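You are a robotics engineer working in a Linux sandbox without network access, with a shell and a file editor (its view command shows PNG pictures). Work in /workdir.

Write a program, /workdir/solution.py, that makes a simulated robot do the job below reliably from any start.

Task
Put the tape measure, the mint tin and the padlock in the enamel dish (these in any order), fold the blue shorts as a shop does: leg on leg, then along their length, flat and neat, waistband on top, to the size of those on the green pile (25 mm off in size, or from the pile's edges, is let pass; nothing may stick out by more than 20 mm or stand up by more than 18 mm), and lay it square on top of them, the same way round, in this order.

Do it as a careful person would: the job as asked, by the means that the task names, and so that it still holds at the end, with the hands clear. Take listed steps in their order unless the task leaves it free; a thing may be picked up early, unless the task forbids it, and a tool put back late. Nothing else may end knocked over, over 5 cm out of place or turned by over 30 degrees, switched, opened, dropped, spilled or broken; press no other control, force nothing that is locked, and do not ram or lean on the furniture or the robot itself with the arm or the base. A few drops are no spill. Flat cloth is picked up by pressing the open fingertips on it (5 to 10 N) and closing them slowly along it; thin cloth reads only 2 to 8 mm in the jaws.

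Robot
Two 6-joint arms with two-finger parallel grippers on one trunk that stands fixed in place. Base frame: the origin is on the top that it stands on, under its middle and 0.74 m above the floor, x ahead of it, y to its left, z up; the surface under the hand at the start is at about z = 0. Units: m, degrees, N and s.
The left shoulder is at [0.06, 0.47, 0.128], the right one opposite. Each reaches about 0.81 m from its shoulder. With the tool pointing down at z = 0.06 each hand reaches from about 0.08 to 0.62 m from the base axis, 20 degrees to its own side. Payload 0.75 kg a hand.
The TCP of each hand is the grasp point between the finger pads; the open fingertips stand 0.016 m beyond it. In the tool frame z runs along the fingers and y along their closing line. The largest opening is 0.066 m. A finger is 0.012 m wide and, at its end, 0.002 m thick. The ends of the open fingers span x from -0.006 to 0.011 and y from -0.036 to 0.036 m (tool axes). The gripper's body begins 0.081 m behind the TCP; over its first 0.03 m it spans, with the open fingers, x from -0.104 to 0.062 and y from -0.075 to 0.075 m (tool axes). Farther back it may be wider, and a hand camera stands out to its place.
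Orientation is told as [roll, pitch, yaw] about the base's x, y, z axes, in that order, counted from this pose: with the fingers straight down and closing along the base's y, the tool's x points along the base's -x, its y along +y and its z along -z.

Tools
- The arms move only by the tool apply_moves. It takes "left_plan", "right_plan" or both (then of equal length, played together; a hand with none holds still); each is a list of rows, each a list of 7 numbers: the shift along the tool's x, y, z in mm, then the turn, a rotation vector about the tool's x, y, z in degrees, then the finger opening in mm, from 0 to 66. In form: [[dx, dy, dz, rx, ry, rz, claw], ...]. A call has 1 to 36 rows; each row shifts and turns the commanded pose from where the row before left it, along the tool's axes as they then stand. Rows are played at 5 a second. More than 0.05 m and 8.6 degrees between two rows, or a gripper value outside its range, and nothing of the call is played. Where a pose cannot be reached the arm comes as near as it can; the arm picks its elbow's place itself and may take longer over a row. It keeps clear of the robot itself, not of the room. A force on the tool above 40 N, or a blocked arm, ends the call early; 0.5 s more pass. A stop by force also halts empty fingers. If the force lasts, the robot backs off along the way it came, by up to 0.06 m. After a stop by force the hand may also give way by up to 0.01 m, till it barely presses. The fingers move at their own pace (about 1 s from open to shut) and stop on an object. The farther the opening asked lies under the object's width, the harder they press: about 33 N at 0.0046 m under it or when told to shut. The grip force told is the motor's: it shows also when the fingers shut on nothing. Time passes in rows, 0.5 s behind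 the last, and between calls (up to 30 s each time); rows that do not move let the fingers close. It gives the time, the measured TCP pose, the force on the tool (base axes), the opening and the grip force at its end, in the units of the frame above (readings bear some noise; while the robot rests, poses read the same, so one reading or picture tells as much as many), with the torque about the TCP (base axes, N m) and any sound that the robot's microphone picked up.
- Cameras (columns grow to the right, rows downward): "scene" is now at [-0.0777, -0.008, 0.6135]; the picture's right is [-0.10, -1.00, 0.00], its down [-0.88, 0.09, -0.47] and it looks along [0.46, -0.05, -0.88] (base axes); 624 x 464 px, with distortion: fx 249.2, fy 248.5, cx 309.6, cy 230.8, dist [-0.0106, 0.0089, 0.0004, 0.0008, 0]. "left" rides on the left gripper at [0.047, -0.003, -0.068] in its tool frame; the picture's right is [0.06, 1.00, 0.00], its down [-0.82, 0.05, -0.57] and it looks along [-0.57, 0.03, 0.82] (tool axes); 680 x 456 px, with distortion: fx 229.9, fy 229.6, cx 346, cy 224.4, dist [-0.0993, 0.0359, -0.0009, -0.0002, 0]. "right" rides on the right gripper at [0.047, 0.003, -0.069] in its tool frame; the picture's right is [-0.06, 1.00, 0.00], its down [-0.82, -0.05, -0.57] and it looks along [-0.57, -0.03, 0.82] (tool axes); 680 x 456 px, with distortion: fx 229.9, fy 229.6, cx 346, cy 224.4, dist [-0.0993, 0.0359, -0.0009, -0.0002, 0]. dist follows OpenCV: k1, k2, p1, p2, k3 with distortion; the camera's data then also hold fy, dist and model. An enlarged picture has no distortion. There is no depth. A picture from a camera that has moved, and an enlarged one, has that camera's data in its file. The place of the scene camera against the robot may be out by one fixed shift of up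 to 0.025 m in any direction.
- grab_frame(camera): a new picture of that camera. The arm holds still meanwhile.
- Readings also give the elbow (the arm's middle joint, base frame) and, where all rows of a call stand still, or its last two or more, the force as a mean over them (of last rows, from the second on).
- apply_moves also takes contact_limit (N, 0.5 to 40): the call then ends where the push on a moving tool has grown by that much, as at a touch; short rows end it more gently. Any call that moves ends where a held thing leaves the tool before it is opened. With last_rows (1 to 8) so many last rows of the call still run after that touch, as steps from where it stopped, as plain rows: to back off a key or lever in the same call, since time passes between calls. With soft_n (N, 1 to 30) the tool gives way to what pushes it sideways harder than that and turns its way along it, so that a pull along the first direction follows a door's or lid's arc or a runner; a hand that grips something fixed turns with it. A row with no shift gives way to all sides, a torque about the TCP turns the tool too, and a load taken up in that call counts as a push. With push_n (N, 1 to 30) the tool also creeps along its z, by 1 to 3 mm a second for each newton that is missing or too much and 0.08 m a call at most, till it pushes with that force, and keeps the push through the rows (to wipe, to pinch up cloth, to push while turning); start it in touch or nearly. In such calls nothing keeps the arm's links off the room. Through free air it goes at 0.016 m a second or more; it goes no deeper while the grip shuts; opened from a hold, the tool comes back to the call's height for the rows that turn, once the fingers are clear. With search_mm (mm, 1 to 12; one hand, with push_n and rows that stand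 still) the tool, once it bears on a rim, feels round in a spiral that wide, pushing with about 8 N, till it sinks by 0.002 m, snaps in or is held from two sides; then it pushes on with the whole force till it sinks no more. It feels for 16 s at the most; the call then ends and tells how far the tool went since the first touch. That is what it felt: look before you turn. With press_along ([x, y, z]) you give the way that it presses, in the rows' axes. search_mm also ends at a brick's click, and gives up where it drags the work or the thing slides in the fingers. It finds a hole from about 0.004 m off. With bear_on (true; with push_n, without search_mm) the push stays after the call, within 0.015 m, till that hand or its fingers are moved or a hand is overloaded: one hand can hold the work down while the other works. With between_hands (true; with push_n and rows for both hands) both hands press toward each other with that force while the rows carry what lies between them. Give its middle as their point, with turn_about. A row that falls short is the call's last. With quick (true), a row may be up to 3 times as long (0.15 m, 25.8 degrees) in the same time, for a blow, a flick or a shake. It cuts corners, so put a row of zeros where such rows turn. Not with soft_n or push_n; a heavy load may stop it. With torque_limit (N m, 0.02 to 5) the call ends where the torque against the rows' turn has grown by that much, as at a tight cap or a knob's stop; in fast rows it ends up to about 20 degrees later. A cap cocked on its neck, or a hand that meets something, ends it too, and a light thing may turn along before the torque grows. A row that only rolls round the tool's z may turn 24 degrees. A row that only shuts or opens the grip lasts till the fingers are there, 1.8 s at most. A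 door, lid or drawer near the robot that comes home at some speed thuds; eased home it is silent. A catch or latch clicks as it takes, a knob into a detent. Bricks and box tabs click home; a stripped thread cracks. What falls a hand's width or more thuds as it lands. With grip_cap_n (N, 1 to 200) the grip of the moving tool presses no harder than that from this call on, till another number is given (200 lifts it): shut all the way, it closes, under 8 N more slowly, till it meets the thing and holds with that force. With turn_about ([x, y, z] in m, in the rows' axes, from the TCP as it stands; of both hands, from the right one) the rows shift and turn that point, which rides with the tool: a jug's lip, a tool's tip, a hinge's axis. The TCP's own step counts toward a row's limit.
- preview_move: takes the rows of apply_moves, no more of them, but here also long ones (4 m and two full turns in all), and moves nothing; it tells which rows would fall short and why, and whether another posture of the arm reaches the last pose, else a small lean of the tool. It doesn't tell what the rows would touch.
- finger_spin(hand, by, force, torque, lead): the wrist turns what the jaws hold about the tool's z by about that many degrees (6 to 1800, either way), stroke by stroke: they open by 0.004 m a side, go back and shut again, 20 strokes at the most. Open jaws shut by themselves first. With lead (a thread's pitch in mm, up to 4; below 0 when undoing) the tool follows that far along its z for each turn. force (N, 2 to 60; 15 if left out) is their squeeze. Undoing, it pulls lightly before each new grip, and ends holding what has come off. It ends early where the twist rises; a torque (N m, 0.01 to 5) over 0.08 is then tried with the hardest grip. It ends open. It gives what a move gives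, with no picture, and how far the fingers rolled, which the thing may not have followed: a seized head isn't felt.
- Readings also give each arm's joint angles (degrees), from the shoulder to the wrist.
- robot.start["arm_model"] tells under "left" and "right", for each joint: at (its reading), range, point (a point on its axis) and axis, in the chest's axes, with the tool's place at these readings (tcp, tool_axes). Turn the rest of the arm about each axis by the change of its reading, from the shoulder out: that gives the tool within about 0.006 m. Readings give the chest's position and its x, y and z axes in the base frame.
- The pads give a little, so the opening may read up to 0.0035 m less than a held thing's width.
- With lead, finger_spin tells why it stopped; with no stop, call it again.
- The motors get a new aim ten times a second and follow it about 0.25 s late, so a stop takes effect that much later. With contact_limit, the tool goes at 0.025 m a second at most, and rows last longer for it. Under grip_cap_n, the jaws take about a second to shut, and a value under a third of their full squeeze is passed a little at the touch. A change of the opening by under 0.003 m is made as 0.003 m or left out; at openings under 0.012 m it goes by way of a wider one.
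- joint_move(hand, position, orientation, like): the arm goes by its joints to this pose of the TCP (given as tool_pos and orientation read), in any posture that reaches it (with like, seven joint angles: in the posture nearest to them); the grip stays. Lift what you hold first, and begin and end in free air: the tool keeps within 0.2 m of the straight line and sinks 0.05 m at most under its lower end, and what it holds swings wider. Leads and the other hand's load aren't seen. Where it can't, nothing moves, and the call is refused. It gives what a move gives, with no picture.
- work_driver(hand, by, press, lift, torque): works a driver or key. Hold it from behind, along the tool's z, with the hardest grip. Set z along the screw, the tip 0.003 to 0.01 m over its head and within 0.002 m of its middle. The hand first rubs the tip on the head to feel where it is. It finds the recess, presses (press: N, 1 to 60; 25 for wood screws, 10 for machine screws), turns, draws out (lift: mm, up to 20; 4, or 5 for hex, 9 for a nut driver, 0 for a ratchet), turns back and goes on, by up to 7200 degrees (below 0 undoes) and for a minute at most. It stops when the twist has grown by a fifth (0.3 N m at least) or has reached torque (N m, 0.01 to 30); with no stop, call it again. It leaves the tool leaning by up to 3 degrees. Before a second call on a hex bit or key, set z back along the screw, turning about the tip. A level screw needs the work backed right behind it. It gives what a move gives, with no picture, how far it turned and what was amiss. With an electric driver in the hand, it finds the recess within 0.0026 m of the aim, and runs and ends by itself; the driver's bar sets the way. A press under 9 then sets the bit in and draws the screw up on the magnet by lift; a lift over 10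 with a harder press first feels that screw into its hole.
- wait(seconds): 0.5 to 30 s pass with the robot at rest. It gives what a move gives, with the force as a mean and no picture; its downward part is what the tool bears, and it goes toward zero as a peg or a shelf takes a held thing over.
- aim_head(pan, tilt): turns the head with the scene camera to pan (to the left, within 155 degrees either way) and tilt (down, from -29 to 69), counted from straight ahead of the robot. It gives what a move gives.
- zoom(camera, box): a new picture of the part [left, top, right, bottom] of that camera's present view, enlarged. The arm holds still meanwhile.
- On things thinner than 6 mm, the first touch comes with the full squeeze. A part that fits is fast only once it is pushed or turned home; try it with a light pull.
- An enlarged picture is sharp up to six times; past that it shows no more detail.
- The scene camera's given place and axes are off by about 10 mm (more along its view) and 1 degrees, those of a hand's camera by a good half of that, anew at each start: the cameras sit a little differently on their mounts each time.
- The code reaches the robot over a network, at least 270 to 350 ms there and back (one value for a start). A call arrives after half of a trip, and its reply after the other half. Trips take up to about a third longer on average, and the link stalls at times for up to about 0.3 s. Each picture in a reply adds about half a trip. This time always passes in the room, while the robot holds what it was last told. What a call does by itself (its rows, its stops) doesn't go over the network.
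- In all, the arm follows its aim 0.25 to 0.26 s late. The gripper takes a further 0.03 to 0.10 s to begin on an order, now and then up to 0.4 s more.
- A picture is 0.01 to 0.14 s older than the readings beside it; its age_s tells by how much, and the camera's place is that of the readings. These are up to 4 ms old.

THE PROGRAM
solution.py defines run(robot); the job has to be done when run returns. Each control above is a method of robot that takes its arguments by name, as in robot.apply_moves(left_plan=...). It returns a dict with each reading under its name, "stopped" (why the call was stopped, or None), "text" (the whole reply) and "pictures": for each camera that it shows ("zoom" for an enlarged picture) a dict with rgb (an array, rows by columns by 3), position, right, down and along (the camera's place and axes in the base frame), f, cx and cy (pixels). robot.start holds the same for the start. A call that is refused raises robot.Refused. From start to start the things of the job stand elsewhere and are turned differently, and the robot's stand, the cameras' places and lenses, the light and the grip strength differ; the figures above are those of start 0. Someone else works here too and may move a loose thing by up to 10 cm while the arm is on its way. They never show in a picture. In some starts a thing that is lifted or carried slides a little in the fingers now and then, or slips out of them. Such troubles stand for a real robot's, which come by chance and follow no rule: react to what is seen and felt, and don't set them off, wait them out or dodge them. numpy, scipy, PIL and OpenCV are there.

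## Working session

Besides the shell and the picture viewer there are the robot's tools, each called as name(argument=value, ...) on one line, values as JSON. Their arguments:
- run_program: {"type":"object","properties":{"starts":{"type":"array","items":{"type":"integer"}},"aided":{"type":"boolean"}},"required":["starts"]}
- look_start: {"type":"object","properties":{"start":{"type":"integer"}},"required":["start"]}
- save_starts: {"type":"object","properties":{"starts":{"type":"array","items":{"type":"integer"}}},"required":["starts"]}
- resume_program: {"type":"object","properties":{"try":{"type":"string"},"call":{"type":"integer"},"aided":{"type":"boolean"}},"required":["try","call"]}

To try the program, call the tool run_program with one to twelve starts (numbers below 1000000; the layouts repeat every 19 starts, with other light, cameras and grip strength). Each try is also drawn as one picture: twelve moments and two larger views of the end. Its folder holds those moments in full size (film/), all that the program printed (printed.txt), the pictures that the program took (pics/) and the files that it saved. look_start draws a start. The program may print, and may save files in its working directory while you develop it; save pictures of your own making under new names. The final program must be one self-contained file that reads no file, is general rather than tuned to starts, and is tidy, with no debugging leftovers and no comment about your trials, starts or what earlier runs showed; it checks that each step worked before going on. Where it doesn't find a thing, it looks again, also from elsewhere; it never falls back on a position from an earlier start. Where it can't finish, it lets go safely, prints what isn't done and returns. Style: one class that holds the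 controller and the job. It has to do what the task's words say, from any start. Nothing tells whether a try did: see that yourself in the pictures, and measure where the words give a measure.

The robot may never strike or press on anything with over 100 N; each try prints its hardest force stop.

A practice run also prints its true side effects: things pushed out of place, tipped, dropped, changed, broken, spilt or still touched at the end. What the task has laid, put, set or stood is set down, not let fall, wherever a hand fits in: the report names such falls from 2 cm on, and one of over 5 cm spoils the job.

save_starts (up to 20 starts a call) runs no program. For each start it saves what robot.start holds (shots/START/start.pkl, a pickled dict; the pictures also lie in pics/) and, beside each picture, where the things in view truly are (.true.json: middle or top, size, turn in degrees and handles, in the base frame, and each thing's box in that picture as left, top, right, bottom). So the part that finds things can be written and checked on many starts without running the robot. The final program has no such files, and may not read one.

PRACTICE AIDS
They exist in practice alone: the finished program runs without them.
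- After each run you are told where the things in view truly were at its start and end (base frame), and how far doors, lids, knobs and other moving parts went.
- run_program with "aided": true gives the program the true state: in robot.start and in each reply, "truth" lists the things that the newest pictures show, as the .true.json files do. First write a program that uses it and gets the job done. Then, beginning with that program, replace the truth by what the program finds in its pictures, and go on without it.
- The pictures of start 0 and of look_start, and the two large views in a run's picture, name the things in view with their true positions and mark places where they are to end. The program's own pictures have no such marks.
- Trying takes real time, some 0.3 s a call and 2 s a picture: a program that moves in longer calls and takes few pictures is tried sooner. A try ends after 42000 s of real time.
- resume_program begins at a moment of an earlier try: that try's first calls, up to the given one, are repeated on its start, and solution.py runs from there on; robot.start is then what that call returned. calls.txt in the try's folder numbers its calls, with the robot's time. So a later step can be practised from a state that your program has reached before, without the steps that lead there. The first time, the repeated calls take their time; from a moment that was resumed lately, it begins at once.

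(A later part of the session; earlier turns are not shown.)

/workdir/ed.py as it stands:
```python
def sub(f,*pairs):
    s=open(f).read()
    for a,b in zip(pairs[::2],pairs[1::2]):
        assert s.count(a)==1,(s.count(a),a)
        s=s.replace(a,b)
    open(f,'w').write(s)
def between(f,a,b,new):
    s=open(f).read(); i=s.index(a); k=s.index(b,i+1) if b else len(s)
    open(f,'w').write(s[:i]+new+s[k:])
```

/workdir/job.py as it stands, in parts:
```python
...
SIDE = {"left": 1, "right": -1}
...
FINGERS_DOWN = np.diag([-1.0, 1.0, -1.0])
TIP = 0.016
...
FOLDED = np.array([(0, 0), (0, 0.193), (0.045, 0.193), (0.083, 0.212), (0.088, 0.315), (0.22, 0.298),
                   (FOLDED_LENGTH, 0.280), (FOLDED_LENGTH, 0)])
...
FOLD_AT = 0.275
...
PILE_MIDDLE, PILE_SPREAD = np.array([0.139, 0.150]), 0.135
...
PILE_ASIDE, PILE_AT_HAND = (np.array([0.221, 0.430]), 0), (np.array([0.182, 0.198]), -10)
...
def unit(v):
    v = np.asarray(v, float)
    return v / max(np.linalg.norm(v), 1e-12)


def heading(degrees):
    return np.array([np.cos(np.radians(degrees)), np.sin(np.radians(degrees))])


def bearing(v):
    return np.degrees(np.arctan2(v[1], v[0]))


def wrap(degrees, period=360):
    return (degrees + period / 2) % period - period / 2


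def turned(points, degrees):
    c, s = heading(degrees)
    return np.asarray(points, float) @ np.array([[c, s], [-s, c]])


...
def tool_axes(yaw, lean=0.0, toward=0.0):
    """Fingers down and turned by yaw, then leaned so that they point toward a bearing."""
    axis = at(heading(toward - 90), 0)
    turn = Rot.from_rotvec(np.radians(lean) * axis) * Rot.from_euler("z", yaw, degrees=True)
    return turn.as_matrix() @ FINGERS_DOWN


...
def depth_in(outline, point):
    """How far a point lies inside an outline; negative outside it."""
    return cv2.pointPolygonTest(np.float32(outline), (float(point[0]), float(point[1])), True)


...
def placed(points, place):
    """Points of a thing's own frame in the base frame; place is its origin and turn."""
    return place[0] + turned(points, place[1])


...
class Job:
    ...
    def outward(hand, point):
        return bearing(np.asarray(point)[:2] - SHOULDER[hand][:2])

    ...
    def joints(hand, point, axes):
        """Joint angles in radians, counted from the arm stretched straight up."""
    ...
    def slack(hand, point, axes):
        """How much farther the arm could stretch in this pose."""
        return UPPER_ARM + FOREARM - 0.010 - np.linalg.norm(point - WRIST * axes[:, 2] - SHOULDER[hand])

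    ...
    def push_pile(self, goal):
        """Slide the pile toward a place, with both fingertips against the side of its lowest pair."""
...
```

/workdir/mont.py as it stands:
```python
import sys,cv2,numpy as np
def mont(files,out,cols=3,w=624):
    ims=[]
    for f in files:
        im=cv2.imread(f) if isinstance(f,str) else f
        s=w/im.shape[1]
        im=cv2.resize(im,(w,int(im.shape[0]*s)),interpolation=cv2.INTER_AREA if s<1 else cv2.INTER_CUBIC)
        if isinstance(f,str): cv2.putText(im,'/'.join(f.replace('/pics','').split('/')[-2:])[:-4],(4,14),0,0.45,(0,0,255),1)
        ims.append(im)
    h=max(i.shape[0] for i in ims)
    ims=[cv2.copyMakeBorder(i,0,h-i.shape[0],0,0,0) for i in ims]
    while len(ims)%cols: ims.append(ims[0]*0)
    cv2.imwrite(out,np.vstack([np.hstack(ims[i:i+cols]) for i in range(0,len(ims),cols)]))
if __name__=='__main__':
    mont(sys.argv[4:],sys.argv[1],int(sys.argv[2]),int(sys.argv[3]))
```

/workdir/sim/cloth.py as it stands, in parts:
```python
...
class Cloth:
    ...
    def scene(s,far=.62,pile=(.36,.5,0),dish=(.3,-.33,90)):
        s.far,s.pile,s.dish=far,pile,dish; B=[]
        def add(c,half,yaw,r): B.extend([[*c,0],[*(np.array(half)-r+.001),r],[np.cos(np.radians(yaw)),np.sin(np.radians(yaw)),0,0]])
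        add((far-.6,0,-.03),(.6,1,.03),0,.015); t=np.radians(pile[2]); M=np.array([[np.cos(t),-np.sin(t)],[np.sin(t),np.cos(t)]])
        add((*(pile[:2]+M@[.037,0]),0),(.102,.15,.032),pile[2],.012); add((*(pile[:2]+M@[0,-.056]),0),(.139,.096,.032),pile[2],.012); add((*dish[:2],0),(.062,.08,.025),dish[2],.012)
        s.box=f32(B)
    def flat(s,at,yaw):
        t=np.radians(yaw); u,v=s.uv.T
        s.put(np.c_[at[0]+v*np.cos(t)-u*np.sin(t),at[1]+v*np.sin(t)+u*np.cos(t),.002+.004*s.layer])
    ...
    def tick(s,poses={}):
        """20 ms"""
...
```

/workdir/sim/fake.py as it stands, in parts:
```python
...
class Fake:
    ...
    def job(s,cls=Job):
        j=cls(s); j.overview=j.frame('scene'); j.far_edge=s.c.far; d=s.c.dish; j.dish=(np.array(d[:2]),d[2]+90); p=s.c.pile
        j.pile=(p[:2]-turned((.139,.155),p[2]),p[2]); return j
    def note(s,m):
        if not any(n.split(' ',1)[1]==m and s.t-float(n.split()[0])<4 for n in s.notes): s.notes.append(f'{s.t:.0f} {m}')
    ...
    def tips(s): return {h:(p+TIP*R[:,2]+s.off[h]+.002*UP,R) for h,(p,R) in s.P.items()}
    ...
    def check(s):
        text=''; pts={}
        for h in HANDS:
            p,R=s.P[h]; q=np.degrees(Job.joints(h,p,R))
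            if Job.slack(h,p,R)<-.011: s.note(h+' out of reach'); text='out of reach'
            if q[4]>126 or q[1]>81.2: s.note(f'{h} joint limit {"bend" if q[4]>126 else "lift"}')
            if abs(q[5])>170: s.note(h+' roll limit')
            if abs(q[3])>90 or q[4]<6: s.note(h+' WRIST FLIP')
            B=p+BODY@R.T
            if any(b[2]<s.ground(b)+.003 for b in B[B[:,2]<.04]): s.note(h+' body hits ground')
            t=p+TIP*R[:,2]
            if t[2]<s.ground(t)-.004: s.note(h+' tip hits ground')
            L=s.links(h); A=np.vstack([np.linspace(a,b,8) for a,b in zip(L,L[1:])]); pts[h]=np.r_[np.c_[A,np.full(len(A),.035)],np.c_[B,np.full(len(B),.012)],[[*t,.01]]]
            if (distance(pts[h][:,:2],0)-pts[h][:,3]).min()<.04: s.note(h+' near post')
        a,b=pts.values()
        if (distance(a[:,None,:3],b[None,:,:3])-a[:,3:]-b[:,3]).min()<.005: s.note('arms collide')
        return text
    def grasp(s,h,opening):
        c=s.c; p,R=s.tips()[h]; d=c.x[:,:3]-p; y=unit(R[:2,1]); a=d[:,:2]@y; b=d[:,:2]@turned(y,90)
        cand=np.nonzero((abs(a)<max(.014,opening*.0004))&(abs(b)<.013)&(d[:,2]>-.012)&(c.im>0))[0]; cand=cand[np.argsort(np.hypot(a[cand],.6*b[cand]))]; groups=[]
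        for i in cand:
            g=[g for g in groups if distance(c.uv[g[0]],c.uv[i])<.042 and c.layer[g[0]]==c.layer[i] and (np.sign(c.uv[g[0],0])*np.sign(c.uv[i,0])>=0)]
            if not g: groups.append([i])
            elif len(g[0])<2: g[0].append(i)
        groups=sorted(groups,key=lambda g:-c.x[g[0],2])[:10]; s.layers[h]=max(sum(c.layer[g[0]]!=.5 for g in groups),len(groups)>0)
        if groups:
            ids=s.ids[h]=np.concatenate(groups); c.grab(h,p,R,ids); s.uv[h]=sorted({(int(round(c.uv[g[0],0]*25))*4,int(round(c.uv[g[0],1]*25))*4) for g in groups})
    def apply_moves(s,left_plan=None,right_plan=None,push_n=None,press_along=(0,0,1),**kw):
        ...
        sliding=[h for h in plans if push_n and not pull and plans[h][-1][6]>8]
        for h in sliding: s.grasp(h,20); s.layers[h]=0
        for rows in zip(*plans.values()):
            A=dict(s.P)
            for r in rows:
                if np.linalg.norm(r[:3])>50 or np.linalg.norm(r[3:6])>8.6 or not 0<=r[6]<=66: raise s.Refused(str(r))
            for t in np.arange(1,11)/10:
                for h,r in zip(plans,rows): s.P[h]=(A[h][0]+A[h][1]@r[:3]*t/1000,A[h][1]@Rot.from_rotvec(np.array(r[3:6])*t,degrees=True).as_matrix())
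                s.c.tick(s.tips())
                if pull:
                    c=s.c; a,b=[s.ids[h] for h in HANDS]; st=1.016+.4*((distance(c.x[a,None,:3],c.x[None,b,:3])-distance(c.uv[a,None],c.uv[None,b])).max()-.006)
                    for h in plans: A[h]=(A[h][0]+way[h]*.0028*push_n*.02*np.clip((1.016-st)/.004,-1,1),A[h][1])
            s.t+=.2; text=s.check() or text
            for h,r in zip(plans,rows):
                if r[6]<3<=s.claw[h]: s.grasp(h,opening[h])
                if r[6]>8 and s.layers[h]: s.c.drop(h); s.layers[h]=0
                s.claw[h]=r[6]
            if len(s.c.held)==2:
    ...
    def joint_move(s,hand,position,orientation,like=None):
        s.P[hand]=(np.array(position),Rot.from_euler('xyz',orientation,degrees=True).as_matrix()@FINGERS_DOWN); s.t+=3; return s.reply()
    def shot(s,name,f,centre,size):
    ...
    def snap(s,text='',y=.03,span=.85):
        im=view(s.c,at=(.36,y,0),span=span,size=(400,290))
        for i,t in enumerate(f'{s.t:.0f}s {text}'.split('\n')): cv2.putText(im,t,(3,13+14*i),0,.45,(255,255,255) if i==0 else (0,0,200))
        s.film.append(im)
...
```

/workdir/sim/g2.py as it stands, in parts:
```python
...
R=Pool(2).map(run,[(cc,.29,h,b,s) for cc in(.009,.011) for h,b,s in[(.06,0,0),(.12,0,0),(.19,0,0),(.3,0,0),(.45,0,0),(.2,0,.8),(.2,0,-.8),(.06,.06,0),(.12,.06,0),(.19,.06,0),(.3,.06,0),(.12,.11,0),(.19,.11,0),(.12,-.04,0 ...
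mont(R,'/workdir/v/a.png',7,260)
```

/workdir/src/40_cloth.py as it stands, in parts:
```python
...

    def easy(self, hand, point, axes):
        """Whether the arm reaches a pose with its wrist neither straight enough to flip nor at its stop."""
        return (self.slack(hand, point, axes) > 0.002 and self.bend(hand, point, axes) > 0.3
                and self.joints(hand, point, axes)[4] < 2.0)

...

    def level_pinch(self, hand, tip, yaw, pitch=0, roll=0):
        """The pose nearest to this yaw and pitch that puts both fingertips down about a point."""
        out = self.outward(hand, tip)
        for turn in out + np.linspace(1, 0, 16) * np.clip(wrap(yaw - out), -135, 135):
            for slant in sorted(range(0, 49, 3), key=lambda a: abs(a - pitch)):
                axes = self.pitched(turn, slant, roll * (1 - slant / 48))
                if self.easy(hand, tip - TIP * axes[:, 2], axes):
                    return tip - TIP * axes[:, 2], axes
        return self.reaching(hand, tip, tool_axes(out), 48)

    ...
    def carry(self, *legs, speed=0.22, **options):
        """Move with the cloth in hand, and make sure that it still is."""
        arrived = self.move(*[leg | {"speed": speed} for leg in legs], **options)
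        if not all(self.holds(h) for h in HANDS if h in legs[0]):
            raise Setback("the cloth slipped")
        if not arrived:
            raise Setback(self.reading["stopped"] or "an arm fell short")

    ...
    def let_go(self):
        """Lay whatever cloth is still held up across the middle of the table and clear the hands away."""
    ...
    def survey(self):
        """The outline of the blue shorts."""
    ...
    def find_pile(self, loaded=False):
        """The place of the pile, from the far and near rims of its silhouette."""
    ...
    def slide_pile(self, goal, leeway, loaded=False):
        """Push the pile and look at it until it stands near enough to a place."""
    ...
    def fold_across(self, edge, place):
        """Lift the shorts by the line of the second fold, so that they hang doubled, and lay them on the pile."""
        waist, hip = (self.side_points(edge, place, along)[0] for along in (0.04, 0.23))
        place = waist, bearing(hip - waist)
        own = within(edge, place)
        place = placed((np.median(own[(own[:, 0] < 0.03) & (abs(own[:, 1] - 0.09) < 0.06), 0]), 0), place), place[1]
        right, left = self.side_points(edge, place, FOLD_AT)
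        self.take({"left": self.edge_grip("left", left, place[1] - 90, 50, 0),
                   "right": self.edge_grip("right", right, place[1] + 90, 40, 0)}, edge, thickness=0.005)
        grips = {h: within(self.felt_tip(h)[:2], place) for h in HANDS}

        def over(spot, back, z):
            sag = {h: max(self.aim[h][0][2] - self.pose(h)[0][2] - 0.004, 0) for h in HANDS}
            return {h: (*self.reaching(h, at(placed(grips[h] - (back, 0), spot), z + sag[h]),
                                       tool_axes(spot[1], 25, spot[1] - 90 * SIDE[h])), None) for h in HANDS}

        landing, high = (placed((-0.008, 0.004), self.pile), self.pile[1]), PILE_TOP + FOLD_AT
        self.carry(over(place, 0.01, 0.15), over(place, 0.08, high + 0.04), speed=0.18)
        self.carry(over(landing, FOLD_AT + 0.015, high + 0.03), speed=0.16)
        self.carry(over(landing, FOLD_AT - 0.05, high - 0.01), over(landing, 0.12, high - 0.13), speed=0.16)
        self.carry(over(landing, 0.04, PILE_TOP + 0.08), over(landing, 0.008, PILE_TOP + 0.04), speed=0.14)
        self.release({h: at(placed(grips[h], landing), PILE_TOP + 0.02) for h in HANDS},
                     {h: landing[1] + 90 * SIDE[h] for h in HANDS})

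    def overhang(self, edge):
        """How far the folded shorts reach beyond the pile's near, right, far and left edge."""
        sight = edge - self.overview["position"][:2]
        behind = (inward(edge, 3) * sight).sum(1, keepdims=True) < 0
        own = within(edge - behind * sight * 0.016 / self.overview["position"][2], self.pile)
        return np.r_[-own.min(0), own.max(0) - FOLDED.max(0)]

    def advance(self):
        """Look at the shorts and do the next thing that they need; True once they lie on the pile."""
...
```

```bash
cd /workdir && cat sim/cloth.py | head -150
```

```text
"""Local stand-in for the shorts (XPBD), for trying motions cheaply."""
import numpy as np,cv2,pickle
from jit import jit
f32=lambda a:np.ascontiguousarray(a,np.float32); i32=lambda a:np.ascontiguousarray(a,np.int32)
v4=lambda a:f32(np.c_[a,np.zeros(len(a))])
@jit
def near(P:'V',n:'i',Q:'V',m:'i',same:'i',r:'v',head:'I',nxt:'I',out:'I',cap:'i'):
    for i in range(32768): head[i]=-1
    for i in range(m):
        c=(Q[i]+4.)/r; h=(int(X(c))&31)+32*(int(Y(c))&31)+1024*(int(Z(c))&31); nxt[i]=head[h]; head[h]=i
    k=0; r2=r*r
    for i in range(n):
        p=P[i]; c=(p+4.)/r; cx=int(X(c)); cy=int(Y(c)); cz=int(Z(c)); lo=-1
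        if same==1: lo=i
        for a in range(cx-1,cx+2):
            for b in range(cy-1,cy+2):
                for d in range(cz-1,cz+2):
                    j=head[(a&31)+32*(b&31)+1024*(d&31)]
                    while j>lo:
                        e=Q[j]-p
                        if dot(e,e)<r2 and k<cap: out[2*k]=i; out[2*k+1]=j; k+=1
                        j=nxt[j]
    return k
@jit
def contacts(x:'V',vel:'V',T:'I',E:'I',A:'I',na:'i',B:'I',nb:'i',reach:'v',ahead:'v',CI:'I',CW:'V',CN:'V',A2:'I',B2:'I',cnt:'I',cap:'i'):
    k=0; k2=0
    for q in range(na):
        i=A[2*q]; t=3*A[2*q+1]; a=T[t]; b=T[t+1]; c=T[t+2]
        if i==a or i==b or i==c or k>=cap: continue
        e=x[b]-x[a]; f=x[c]-x[a]; p=x[i]-x[a]; ee=dot(e,e); ef=dot(e,f); ff=dot(f,f); pe=dot(p,e); pf=dot(p,f); D=1./(ee*ff-ef*ef+1e-14)
        u=max((pe*ff-pf*ef)*D,0.); w=max((pf*ee-pe*ef)*D,0.); s=1./max(u+w,1.); u*=s; w*=s
        d=p-u*e-w*f; L=sqrt(dot(d,d))+1e-9; rv=vel[i]-vel[a]
        if L<reach+ahead*sqrt(dot(rv,rv)):
            A2[2*k2]=i; A2[2*k2+1]=A[2*q+1]; k2+=1
            CI[4*k]=i; CI[4*k+1]=a; CI[4*k+2]=b; CI[4*k+3]=c; CW[k]=vec(1.,u+w-1.,-u,-w); CN[k]=d/L; k+=1
    cnt[0]=k2; k2=0
    for q in range(nb):
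        t=2*B[2*q]; i=E[t]; a=E[t+1]; t=2*B[2*q+1]; b=E[t]; c=E[t+1]
        if i==b or i==c or a==b or a==c or k>=cap: continue
        e=x[a]-x[i]; f=x[c]-x[b]; p=x[i]-x[b]; ee=dot(e,e); ef=dot(e,f); ff=dot(f,f); pe=dot(p,e); pf=dot(p,f)
        u=min(max((ef*pf-pe*ff)/(ee*ff-ef*ef+1e-12),0.),1.); w=min(max((ef*u+pf)/ff,0.),1.); u=min(max((ef*w-pe)/ee,0.),1.)
        d=p+u*e-w*f; L=sqrt(dot(d,d))+1e-9; rv=.5*(vel[i]+vel[a]-vel[b]-vel[c])
        if L<reach+ahead*sqrt(dot(rv,rv)):
            B2[2*k2]=B[2*q]; B2[2*k2+1]=B[2*q+1]; k2+=1
            if u>.04 and u<.96 and w>.04 and w<.96:
                CI[4*k]=i; CI[4*k+1]=a; CI[4*k+2]=b; CI[4*k+3]=c; CW[k]=vec(1.-u,u,w-1.,-w); CN[k]=d/L; k+=1
    cnt[1]=k2
    return k
@jit
def advance(x:'V',vel:'V',old:'V',im:'F',n:'i',E:'I',L0:'F',ne:'i',H:'I',K:'F',nh:'i',CI:'I',CW:'V',CN:'V',nc:'i',steps:'i',dt:'v',thick:'v',mu:'v',mut:'v',drag:'v',soft:'v',visc:'v',box:'V',nbox:'i'):
    g=vec(0.,0.,-9.81,0.)*dt
    for st in range(steps):
        for q in range(nh):
            a=H[4*q]; b=H[4*q+1]; c=H[4*q+2]; i=H[4*q+3]
            ac=x[a]-x[c]; ai=x[a]-x[i]; bc=x[b]-x[c]; bi=x[b]-x[i]; e=x[i]-x[c]
            n1=cross(ac,ai); n2=cross(bi,bc); q1=dot(n1,n1)+1e-10; q2=dot(n2,n2)+1e-10; le=sqrt(dot(e,e)); e=e/le
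            s=sqrt(max(.5-.5*dot(n1,n2)/sqrt((q1-1e-10)*(q2-1e-10)+1e-24),0.)); s=s*(2.+s*s*s)
            if dot(cross(n1,n2),e)<0.: s=-s
            s*=K[q]*dt; n1*=s/q1; n2*=s/q2
            vel[a]+=le*n1*im[a]; vel[b]+=le*n2*im[b]; vel[c]+=(dot(ai,e)*n1+dot(bi,e)*n2)*im[c]; vel[i]-=(dot(ac,e)*n1+dot(bc,e)*n2)*im[i]
        for i in range(n):
            old[i]=x[i]
            if im[i]>0.: vel[i]=vel[i]*(1.-drag*dt)+g
            x[i]+=vel[i]*dt
        for it in range(2):
            for q in range(ne):
                a=E[2*q]; b=E[2*q+1]; e=x[a]-x[b]; s=1.-L0[q]/sqrt(dot(e,e))
                s=max(s,0.)+soft*min(s,0.)+.3*min(s+.12,0.)
                e=(e*s+visc*(e-old[a]+old[b]))/(im[a]+im[b]+1e-6); x[a]-=e*im[a]; x[b]+=e*im[b]
            for q in range(nc):
                i=CI[4*q]; a=CI[4*q+1]; b=CI[4*q+2]; c=CI[4*q+3]; w=CW[q]; nn=CN[q]
                d=X(w)*x[i]+Y(w)*x[a]+Z(w)*x[b]+W(w)*x[c]; pen=thick-dot(d,nn)
                if pen>0.:
                    d-=X(w)*old[i]+Y(w)*old[a]+Z(w)*old[b]+W(w)*old[c]; s=dot(d,nn); pen=max(min(pen,.00015-s),0.); d-=s*nn
                    wi=w*vec(im[i],im[a],im[b],im[c]); s=w*wi
                    d=(pen*nn-d*min(1.,mu*pen/sqrt(dot(d,d)+1e-18)))/(X(s)+Y(s)+Z(s)+W(s)+.02)
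                    x[i]+=X(wi)*d; x[a]+=Y(wi)*d; x[b]+=Z(wi)*d; x[c]+=W(wi)*d
            for q in range(nbox):
                mid=box[3*q]; half=box[3*q+1]; ax=box[3*q+2]; ay=vec(-Y(ax),X(ax),0.,0.); rad=W(half); top=Z(mid+half)+rad
                for i in range(n):
                    if Z(x[i])<top and im[i]>0.:
                        d=x[i]-mid; d=vec(dot(d,ax),dot(d,ay),Z(d),0.); d-=min(max(d,-half),half); le=sqrt(dot(d,d))+1e-9; pen=min(rad-le,.003)
                        if pen>0.:
                            nn=(X(d)*ax+Y(d)*ay+vec(0.,0.,Z(d),0.))/le; d=x[i]-old[i]; d-=dot(d,nn)*nn
                            x[i]+=pen*nn-d*min(1.,mut*pen/sqrt(dot(d,d)+1e-18))
        for i in range(n): vel[i]=(x[i]-old[i])/dt
@jit
def raster(P:'V',T:'I',nt:'i',wd:'i',ht:'i',out:'V'):
    for t in range(nt):
        a=P[T[3*t]]; b=P[T[3*t+1]]; c=P[T[3*t+2]]; lo=min(a,min(b,c)); hi=min(max(a,max(b,c)),vec(float(wd-1),float(ht-1),1e9,0.))
        if Z(lo)<=0.: continue
        lo=max(lo,0.); e=b-a; f=c-a; D=1./(X(e)*Y(f)-Y(e)*X(f)+1e-12)
        for y in range(int(Y(lo)),int(Y(hi))+1):
            py=float(y)-Y(a)
            for i in range(int(X(lo)),int(X(hi))+1):
                px=float(i)-X(a); u=(px*Y(f)-py*X(f))*D; w=(X(e)*py-Y(e)*px)*D
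                if u>=0. and w>=0. and u+w<=1.:
                    z=Z(a+u*e+w*f)
                    if z>Z(out[y*wd+i]): out[y*wd+i]=vec(u,w,z,float(t))
SIDE_V=[0,.04,.085,.16,.22,.28,.36,.485]; SIDE_U=[.19,.19,.213,.243,.261,.276,.289,.303]; RISE=.29; LEN=.485; GAP=.05
side=lambda v:np.interp(v,SIDE_V,SIDE_U); inner=lambda v:np.interp(v,[RISE,LEN],[0,GAP])
def mesh(h):
    vs=np.r_[np.linspace(0,RISE,round(RISE/h/.87)+1),np.linspace(RISE,LEN,round((LEN-RISE)/h/.87)+1)[1:]]
    ids={}; P=[]; T=[]; rng=np.random.default_rng(0)
    for lay in(0,1):
        for sg in(1,-1):
            rows=[]
            for r,v in enumerate(vs):
                a,b=inner(v),side(v); u=np.arange(.5*((r+lay)%2)*h,1,h); u=np.r_[a,u[(u>a+.45*h)&(u<b-.5*h)],b]
                for _ in range(2): u[1:-1]=.5*u[1:-1]+.25*(u[2:]+u[:-2])
                row=[]
                for k,uu in enumerate(u):
                    seam=k==len(u)-1 or (k==0 and v>=RISE-1e-9); key=(round(sg*uu,5)+0.,round(v,5),.5 if seam else lay)
                    if key not in ids: ids[key]=len(P); P.append((key[0],v+(0<r<len(vs)-1 and 0<k<len(u)-1)*rng.uniform(-.1,.1)*h,key[2]))
                    row.append((uu,ids[key]))
                rows.append(row)
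            for A,B in zip(rows,rows[1:]):
                i=j=0
                while i<len(A)-1 or j<len(B)-1:
                    if j==len(B)-1 or(i<len(A)-1 and abs(A[i+1][0]-B[j][0])<abs(B[j+1][0]-A[i][0])): t=[A[i][1],A[i+1][1],B[j][1]]; i+=1
                    else: t=[A[i][1],B[j+1][1],B[j][1]]; j+=1
                    T.append(t if (sg>0)==(lay==1) else t[::-1])
    return np.array(P),np.array(T)
class Cloth:
    def __init__(s,h=.019,c=.02,seam=0,mu=.6,mut=.5,drag=1.5,thick=.002,soft=.06,sub=4):
        s.soft,s.sub=soft,sub
        P,T=mesh(h); s.uv=P[:,:2]; s.layer=P[:,2]; s.T=i32(T); s.n=len(P); s.h=h; s.mu,s.mut,s.drag,s.thick=mu,mut,drag,thick
        opp={}
        for a,b,d in T: opp[a,b]=d; opp[b,d]=a; opp[d,a]=b
        E=sorted({(min(k),max(k)) for k in opp}); s.E=i32(np.random.default_rng(0).permutation(E)); s.L0=f32(np.linalg.norm(s.uv[s.E[:,0]]-s.uv[s.E[:,1]],axis=1))
        s.H=i32([(opp[a,b],opp[b,a],a,b) for a,b in E if (a,b) in opp and (b,a) in opp]); U=s.uv[s.H]
        cr=lambda a,b:abs(a[:,0]*b[:,1]-a[:,1]*b[:,0])/2; e=U[:,3]-U[:,2]; A=cr(U[:,0]-U[:,2],e)+cr(U[:,1]-U[:,2],e)
        U=s.uv[T]; s.area=cr(U[:,1]-U[:,0],U[:,2]-U[:,0]).sum()
        s.K=f32(9.81*c**3*(e**2).sum(1)/A/(s.area/s.n)*np.where((s.layer[s.H[:,2:]]==.5).all(1),seam,1))
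        s.cap=400000; z=lambda n:np.zeros(n,np.int32); s.buf=[z(2*s.cap) for _ in range(6)]; s.head=z(32768); s.nxt=z(len(E)); s.cnt=z(2)
        s.CI=z(4*s.cap); s.CW=np.zeros((s.cap,4),np.float32); s.CN=s.CW.copy(); s.old=np.zeros((s.n,4),np.float32)
        s.scene(); s.flat((.12,0),0)
    def scene(s,far=.62,pile=(.36,.5,0),dish=(.3,-.33,90)):
        s.far,s.pile,s.dish=far,pile,dish; B=[]
        def add(c,half,yaw,r): B.extend([[*c,0],[*(np.array(half)-r+.001),r],[np.cos(np.radians(yaw)),np.sin(np.radians(yaw)),0,0]])
        add((far-.6,0,-.03),(.6,1,.03),0,.015); t=np.radians(pile[2]); M=np.array([[np.cos(t),-np.sin(t)],[np.sin(t),np.cos(t)]])
        add((*(pile[:2]+M@[.037,0]),0),(.102,.15,.032),pile[2],.012); add((*(pile[:2]+M@[0,-.056]),0),(.139,.096,.032),pile[2],.012); add((*dish[:2],0),(.062,.08,.025),dish[2],.012)
        s.box=f32(B)
    def flat(s,at,yaw):
        t=np.radians(yaw); u,v=s.uv.T
        s.put(np.c_[at[0]+v*np.cos(t)-u*np.sin(t),at[1]+v*np.sin(t)+u*np.cos(t),.002+.004*s.layer])
    def put(s,x): s.x=v4(x[:,:3]); s.v=s.x*0; s.im=np.ones(s.n,np.float32); s.held={}; s.quiet=0
    def grab(s,name,p,R,ids):
        s.held[name]=(ids,(s.x[ids,:3]-p)@R); s.im[ids]=0; s.quiet=0
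    def drop(s,name):
```

```bash
cd /workdir && export OMP_NUM_THREADS=1 && python - <<'E'
from ed import *
between('src/40_cloth.py','    def easy(','    def level_pinch(','''    def strain(self, hand, point, axes):
        """Zero if the arm reaches a pose with its wrist neither straight enough to flip nor at its stop."""
        swing, _, _, twist, bend, _ = self.joints(hand, point, axes)
        sidelong = abs(wrap(np.degrees(swing) - self.outward(hand, point))) / 60
        return max(0, 40 * (0.002 - self.slack(hand, point, axes)), 0.3 - bend * np.cos(twist), bend - 2.05, sidelong - 1)

    def reaching(self, hand, tip, axes, lean=0):
        """The pose with the fingertips at a point, leaned outward from these axes as nearly as wanted."""
        out = self.outward(hand, tip)
        turns = [tool_axes(0, a, out) @ FINGERS_DOWN @ axes for a in sorted(range(0, 126, 3), key=lambda a: abs(a - lean))]
        poses = [(tip - TIP * turn[:, 2], turn) for turn in turns]
        return min(poses, key=lambda pose: (self.bend(hand, *pose) < 0.13, self.strain(hand, *pose)))

''')
sub('src/40_cloth.py','if self.easy(hand, tip - TIP * axes[:, 2], axes):','if not self.strain(hand, tip - TIP * axes[:, 2], axes):',
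'''        self.carry(over(landing, FOLD_AT + 0.015, high + 0.03), speed=0.16)
        self.carry(over(landing, FOLD_AT - 0.05, high - 0.01), over''','''        self.carry(over(landing, FOLD_AT - 0.025, high + 0.03), speed=0.16)
        self.carry(over(landing, FOLD_AT - 0.06, high - 0.02), over''',
'tool_axes(spot[1], 25, spot[1] - 90 * SIDE[h])','tool_axes(spot[1], 20, spot[1] - 90 * SIDE[h])')
sub('sim/fake.py','''                s.c.tick(s.tips())
                if pull:''','''                s.shove(); s.c.tick(s.tips())
                if pull:''','''    def grasp(s,h,opening):''','''    def shove(s):
        p,R=s.tips()['left']; c=s.c
        if s.claw['left']<65 or p[2]>.03 or R[2,2]<-.95: return
        for y in (-.033,.033)*3:
            q=np.array(c.pile,float); poly=placed(FOLDED-(.139,.155),(q[:2],q[2])); f=(p+y*R[:,1])[:2]; d=depth_in(poly,f)+.004
            if 0<d<.012:
                n=unit(R[:2,2]); a=f-q[:2]; m=a[0]*n[1]-a[1]*n[0]; v=d/(1+m*m/.135**2); w=np.degrees(v*m/.135**2)
                on=np.mean(c.x[:,2]>.03)>.8
                if on: c.x[:,:2]=q[:2]+v*n+turned(c.x[:,:2]-q[:2],w)
                c.scene(c.far,(*(q[:2]+v*n),q[2]+w),c.dish)
    def grasp(s,h,opening):''',
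'''            if abs(q[5])>170''','''            s.q=getattr(s,'q',{})
            if h in s.q and abs(q-s.q[h]).max()>28: s.note(f'{h} fast joint {np.argmax(abs(q-s.q[h]))}')
            s.q[h]=q
            if abs(q[5])>170''','''; s.t+=3; return''','''; s.t+=3; s.q={}; return''')
E
grep -n "easy" src/*.py; sh build.sh; cat > sim/p1.py <<'E'
"""whole folding from flat: p1.py LAYOUTS"""
from fake import *
from multiprocessing import Pool
import traceback,time
def run(k):
    r=Fake(k,k,soft=.3,sub=5,c=.013); j=r.job(); c=r.c; t0=time.time()
    c.flat((.112,.1),r.rng.uniform(-4,4)); c.x[:,1]-=2
    try:
        j.find_pile(); home=j.pile; j.slide_pile(PILE_ASIDE,.03)
        c.x[:,1]+=2
        for n in range(4):
            try:
                if j.advance(): r.note('done'); break
            except Setback as e: r.note(str(e)); j.let_go()
            r.snap(f'{k} top {c.x[:,2].max():.3f}\nL{r.uv.get("left")}\nR{r.uv.get("right")}',.2)
            if n==2: print(j.overhang(j.survey())); break
        j.slide_pile(home,.02,True); r.snap('',.4); print(np.round(np.subtract(c.pile,r.L['pile']),3))
    except Exception: traceback.print_exc()
    print(k,round(r.t),round(time.time()-t0),r.notes,flush=True)
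    return (r.film+[r.film[0]*0]*4)[:4]
mont(sum(Pool(2).map(run,map(int,sys.argv[1:]),1),[]),'/workdir/v/a.png',4,400)
E
cd sim && timeout 560 python p1.py 5 7
```

```text
5 61 37 ['18 left tip hits ground', '42 left tip hits ground']
7 61 38 ['56 left tip hits ground']Traceback (most recent call last):
  File "/workdir/sim/p1.py", line 9, in run
    j.find_pile(); home=j.pile; j.slide_pile(PILE_ASIDE,.03)
                                ~~~~~~~~~~~~^^^^^^^^^^^^^^^^
  File "/workdir/job.py", line 1012, in slide_pile
    raise Unfinished("the pile could not be slid to its place")
job.Unfinished: the pile could not be slid to its place
Traceback (most recent call last):
  File "/workdir/sim/p1.py", line 9, in run
    j.find_pile(); home=j.pile; j.slide_pile(PILE_ASIDE,.03)
                                ~~~~~~~~~~~~^^^^^^^^^^^^^^^^
  File "/workdir/job.py", line 1012, in slide_pile
    raise Unfinished("the pile could not be slid to its place")
job.Unfinished: the pile could not be slid to its place
multiprocessing.pool.RemoteTraceback: 
"""
Traceback (most recent call last):
  File "/workdir/sim/p1.py", line 20, in run
    return (r.film+[r.film[0]*0]*4)[:4]
                    ~~~~~~^^^
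IndexError: list index out of range
"""

The above exception was the direct cause of the following exception:

Traceback (most recent call last):
  File "/workdir/sim/p1.py", line 21, in <module>
    mont(sum(Pool(2).map(run,map(int,sys.argv[1:]),1),[]),'/workdir/v/a.png',4,400)
             ~~~~~~~~~~~^^^^^^^^^^^^^^^^^^^^^^^^^^^^^
IndexError: list index out of range
```

View /workdir/v/a.png

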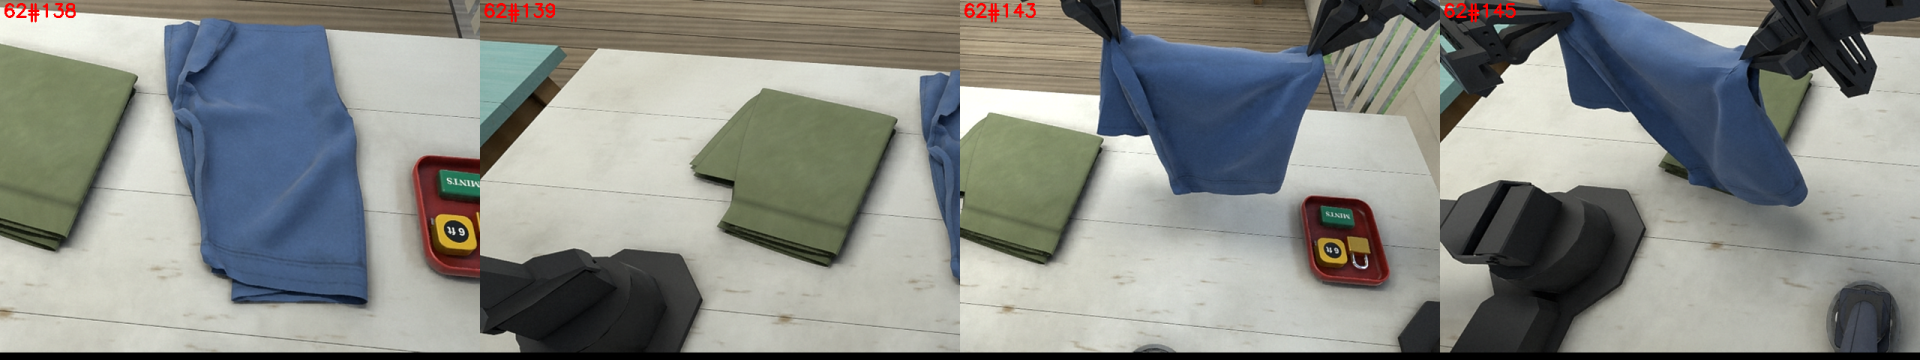

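```bash
cd /workdir/sim && export OMP_NUM_THREADS=1 && grep -n "def props" -A8 cloth.py; cat > /tmp/t.py <<'E'
import sys; sys.path.insert(0,'/workdir/sim')
from fake import *
np.set_printoptions(precision=3,suppress=True)
r=Fake(7,7,soft=.3,sub=5,c=.013); j=r.job(); c=r.c
c.flat((.112,-.5),0)
for _ in range(3):
    j.find_pile(); print(j.pile,placed(PILE_MIDDLE,j.pile),np.array(c.pile)); j.push_pile(PILE_ASIDE)
E
python /tmp/t.py; cat ../lab9.py; grep -h "pile\b.*==\|^==" ../runs/026_*/log.txt | cut -c1-200 | head -50
```

```text
192:def props(c):
193-    def place(P,q): t=np.radians(q[2]); return np.array(P)@np.array([[np.cos(t),np.sin(t)],[-np.sin(t),np.cos(t)]])+q[:2]
194-    return [(*prism(place([(-.137,-.151),(.137,-.151),(.137,.123),(-.05,.158),(-.056,.057),(-.094,.038),(-.137,.038)],c.pile),0,.026),(125,132,80)),
195-            (*prism(place([(-.062,-.08),(.062,-.08),(.062,.08),(-.062,.08)],c.dish),0,.023),(150,30,25)),
196-            (*prism([(.055*np.cos(a),.055*np.sin(a)) for a in np.arange(0,6.28,.4)],0,.02),(50,50,55))]
197-def view(c,eye=None,at=(.35,.1,0),span=.8,size=(480,400)):
198-    at=np.array(at,float); eye=at+(-1e-3,0,3) if eye is None else np.array(eye,float); z=at-eye; d=np.linalg.norm(z); z/=d; r=np.cross(z,[0,0,1]); r/=np.linalg.norm(r)
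199-    return render(c,eye,np.array([r,np.cross(z,r),z]),size[0]*d/span,np.array(size)/2,size,props(c),True)[...,::-1].copy()
200-class Hands:
(array([0.226, 0.213]), np.float64(7.304036363439707)) [0.345 0.379] [0.347 0.385 7.   ]
(array([0.19 , 0.433]), np.float64(-3.103611949290955e-07)) [0.329 0.583] [ 0.332  0.59  -0.042]
(array([0.189, 0.428]), np.float64(-1.8289434088753055e-06)) [0.328 0.578] [ 0.331  0.585 -0.701]
import sys; sys.path.insert(0,'/workdir')
from dev import *
class Dev(Job):
    def tr(s):
        r=s.robot.grab_frame(camera='scene'); log('TRUE',[(t['centre'],t['yaw']-90) for t in r['truth'] if 'green' in t['name']],'tip',s.felt_tip('left'),s.yaw('left'))
    def move(s,*l,**k):
        r=super().move(*l,**k)
        if len(l)==4: s.tr()
        return r
    def lab(s):
        s.calibrate(); s.find_pile(); home=s.pile; c=placed(PILE_MIDDLE,home); s.tr(); log('seen',c,home[1])
        y,yaw=(.58,0) if c[1]<.53 else (c[1]-.13,-10)
        for goal in(((max(c[0],.36),y)-turned(PILE_MIDDLE,yaw),yaw),home,home):
            log('GOAL',placed(PILE_MIDDLE,goal),goal[1])
            s.push_pile(goal); s.find_pile(); log('seen',placed(PILE_MIDDLE,s.pile),s.pile[1])
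def run(robot):
    try: make(Dev,robot).lab()
    except Exception: log(traceback.format_exc()); print(traceback.format_exc()[-300:])
```

```bash
cd /workdir && export OMP_NUM_THREADS=1 && python - <<'E'
from ed import *
sub('sim/fake.py',"p,R=s.tips()['left']; c=s.c\n","p,R=s.tips()['left']; c=s.c; vel=p-getattr(s,'lastp',p); s.lastp=p\n",
"n=unit(R[:2,2]); a=f","n=heading(bearing(R[:2,2])+np.clip(wrap(bearing(vel)-bearing(R[:2,2])),-35,35)); a=f")
E
cd sim && timeout 560 python p1.py 5 7
```

```text
5 29 12 []
7 29 12 []Traceback (most recent call last):
  File "/workdir/sim/p1.py", line 13, in run
    if j.advance(): r.note('done'); break
       ~~~~~~~~~^^
  File "/workdir/job.py", line 1060, in advance
    edge = self.survey()
  File "/workdir/job.py", line 759, in survey
    raise Unfinished("the blue shorts were not found")
job.Unfinished: the blue shorts were not found
Traceback (most recent call last):
  File "/workdir/sim/p1.py", line 13, in run
    if j.advance(): r.note('done'); break
       ~~~~~~~~~^^
  File "/workdir/job.py", line 1060, in advance
    edge = self.survey()
  File "/workdir/job.py", line 759, in survey
    raise Unfinished("the blue shorts were not found")
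job.Unfinished: the blue shorts were not found
multiprocessing.pool.RemoteTraceback: 
"""
Traceback (most recent call last):
  File "/workdir/sim/p1.py", line 20, in run
    return (r.film+[r.film[0]*0]*4)[:4]
                    ~~~~~~^^^
IndexError: list index out of range
"""

The above exception was the direct cause of the following exception:

Traceback (most recent call last):
  File "/workdir/sim/p1.py", line 21, in <module>
    mont(sum(Pool(2).map(run,map(int,sys.argv[1:]),1),[]),'/workdir/v/a.png',4,400)
             ~~~~~~~~~~~^^^^^^^^^^^^^^^^^^^^^^^^^^^^^
IndexError: list index out of range
```

View /workdir/v/a.png

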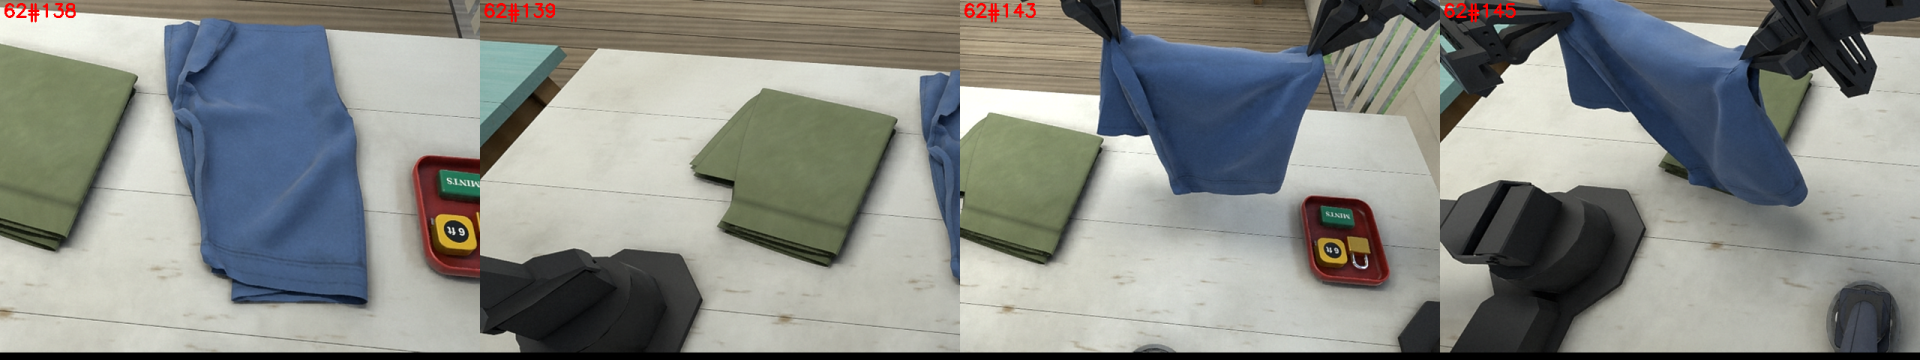

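```bash
cd /workdir && export OMP_NUM_THREADS=1 && python - <<'E'
from ed import *
sub('sim/p1.py',"c.flat((.112,.1),r.rng.uniform(-4,4)); c.x[:,1]-=2","c.flat((-.55,-.5),0)","c.x[:,1]+=2","c.flat((.112,.1),r.rng.uniform(-4,4))")
E
cd sim && timeout 560 python p1.py 5 7
```

```text
[-0.01020909  0.01441163  0.13420036  0.0052423 ]
[-0.017 -0.004 -2.102]
7 198 35 ['35 right body hits ground', '74 left tip hits ground', '130 taut', '134 taut', '153 left tip hits ground']
[ 0.00102219 -0.00565853  0.11420553 -0.00285635]
5 201 36 ['35 right body hits ground', '75 left tip hits ground', '86 left tip hits ground', '119 taut', '123 taut', '142 left tip hits ground']Traceback (most recent call last):
  File "/workdir/sim/p1.py", line 17, in run
    j.slide_pile(home,.02,True); r.snap('',.4); print(np.round(np.subtract(c.pile,r.L['pile']),3))
    ~~~~~~~~~~~~^^^^^^^^^^^^^^^
  File "/workdir/job.py", line 1012, in slide_pile
    raise Unfinished("the pile could not be slid to its place")
job.Unfinished: the pile could not be slid to its place
```

View /workdir/v/a.png

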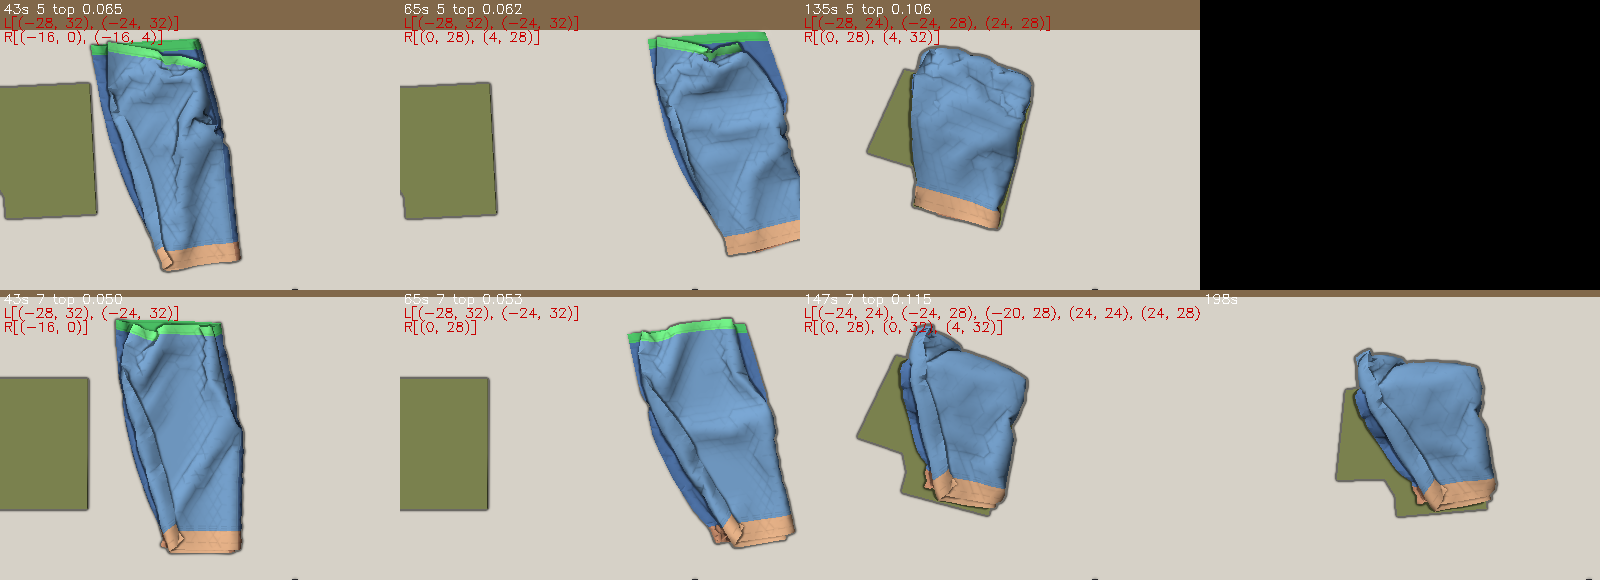

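resume_program(try="027_start62", call=135, aided=true)

```text
start 62: the program ran to its end; ended at 352 s after 47 calls; force stops 0; side effects: none; picture: runs/029_start62/film.png
truly, at the start (base frame, m): tape measure middle [0.393, -0.428, 0.01], turned -7.0 degrees; pocket dish top [0.26, -0.31, 0.004], turned 90.0 degrees; mint tin middle [0.418, -0.257, 0.009], turned 69.0 degrees; padlock middle [0.484, -0.143, 0.008], turned 164.0 degrees; blue shorts middle [0.337, 0.089, 0.029], its own corners (two of the hem, then the upper outer ends) [[0.417, 0.039, 0.008], [0.41, 0.156, 0.001], [0.26, 0.098, 0.002], [0.379, -0.001, 0.005]], the middle of its top edge [0.273, -0.007, 0.002], 20% lying open; folded green shorts middle [0.335, 0.604, 0.024], turned 98.0 degrees; folded green shorts middle [0.34, 0.613, 0.008], turned 95.0 degrees; enamel dish middle [0.26, -0.31, 0.013], turned 90.0 degrees
truly, at the end (base frame, m): tape measure middle [0.229, -0.283, 0.014], turned 90.0 degrees; pocket dish top [0.26, -0.31, 0.004], turned 90.0 degrees; mint tin middle [0.302, -0.308, 0.013], turned 87.0 degrees; padlock middle [0.232, -0.334, 0.012], turned 87.0 degrees; blue shorts middle [0.393, 0.579, 0.044], its own corners (two of the hem, then the upper outer ends) [[0.392, 0.744, 0.043], [0.35, 0.744, 0.046], [0.227, 0.578, 0.037], [0.221, 0.6, 0.048]], the middle of its top edge [0.258, 0.425, 0.043], 31% lying open; folded green shorts middle [0.348, 0.606, 0.024], turned 96.0 degrees; folded green shorts middle [0.353, 0.608, 0.008], turned 97.0 degrees; enamel dish middle [0.26, -0.31, 0.013], turned 90.0 degrees
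^
  File "solution.py", line 14, in lab
    s.slide_pile(home,.02,True); log('pile',s.pile,home)
    ~~~~~~~~~~~~^^^^^^^^^^^^^^^
  File "/workdir/job.py", line 1012, in slide_pile
    raise Unfinished("the pile could not be slid to its place")
job.Unfinished: the pile could not be slid to its place
```

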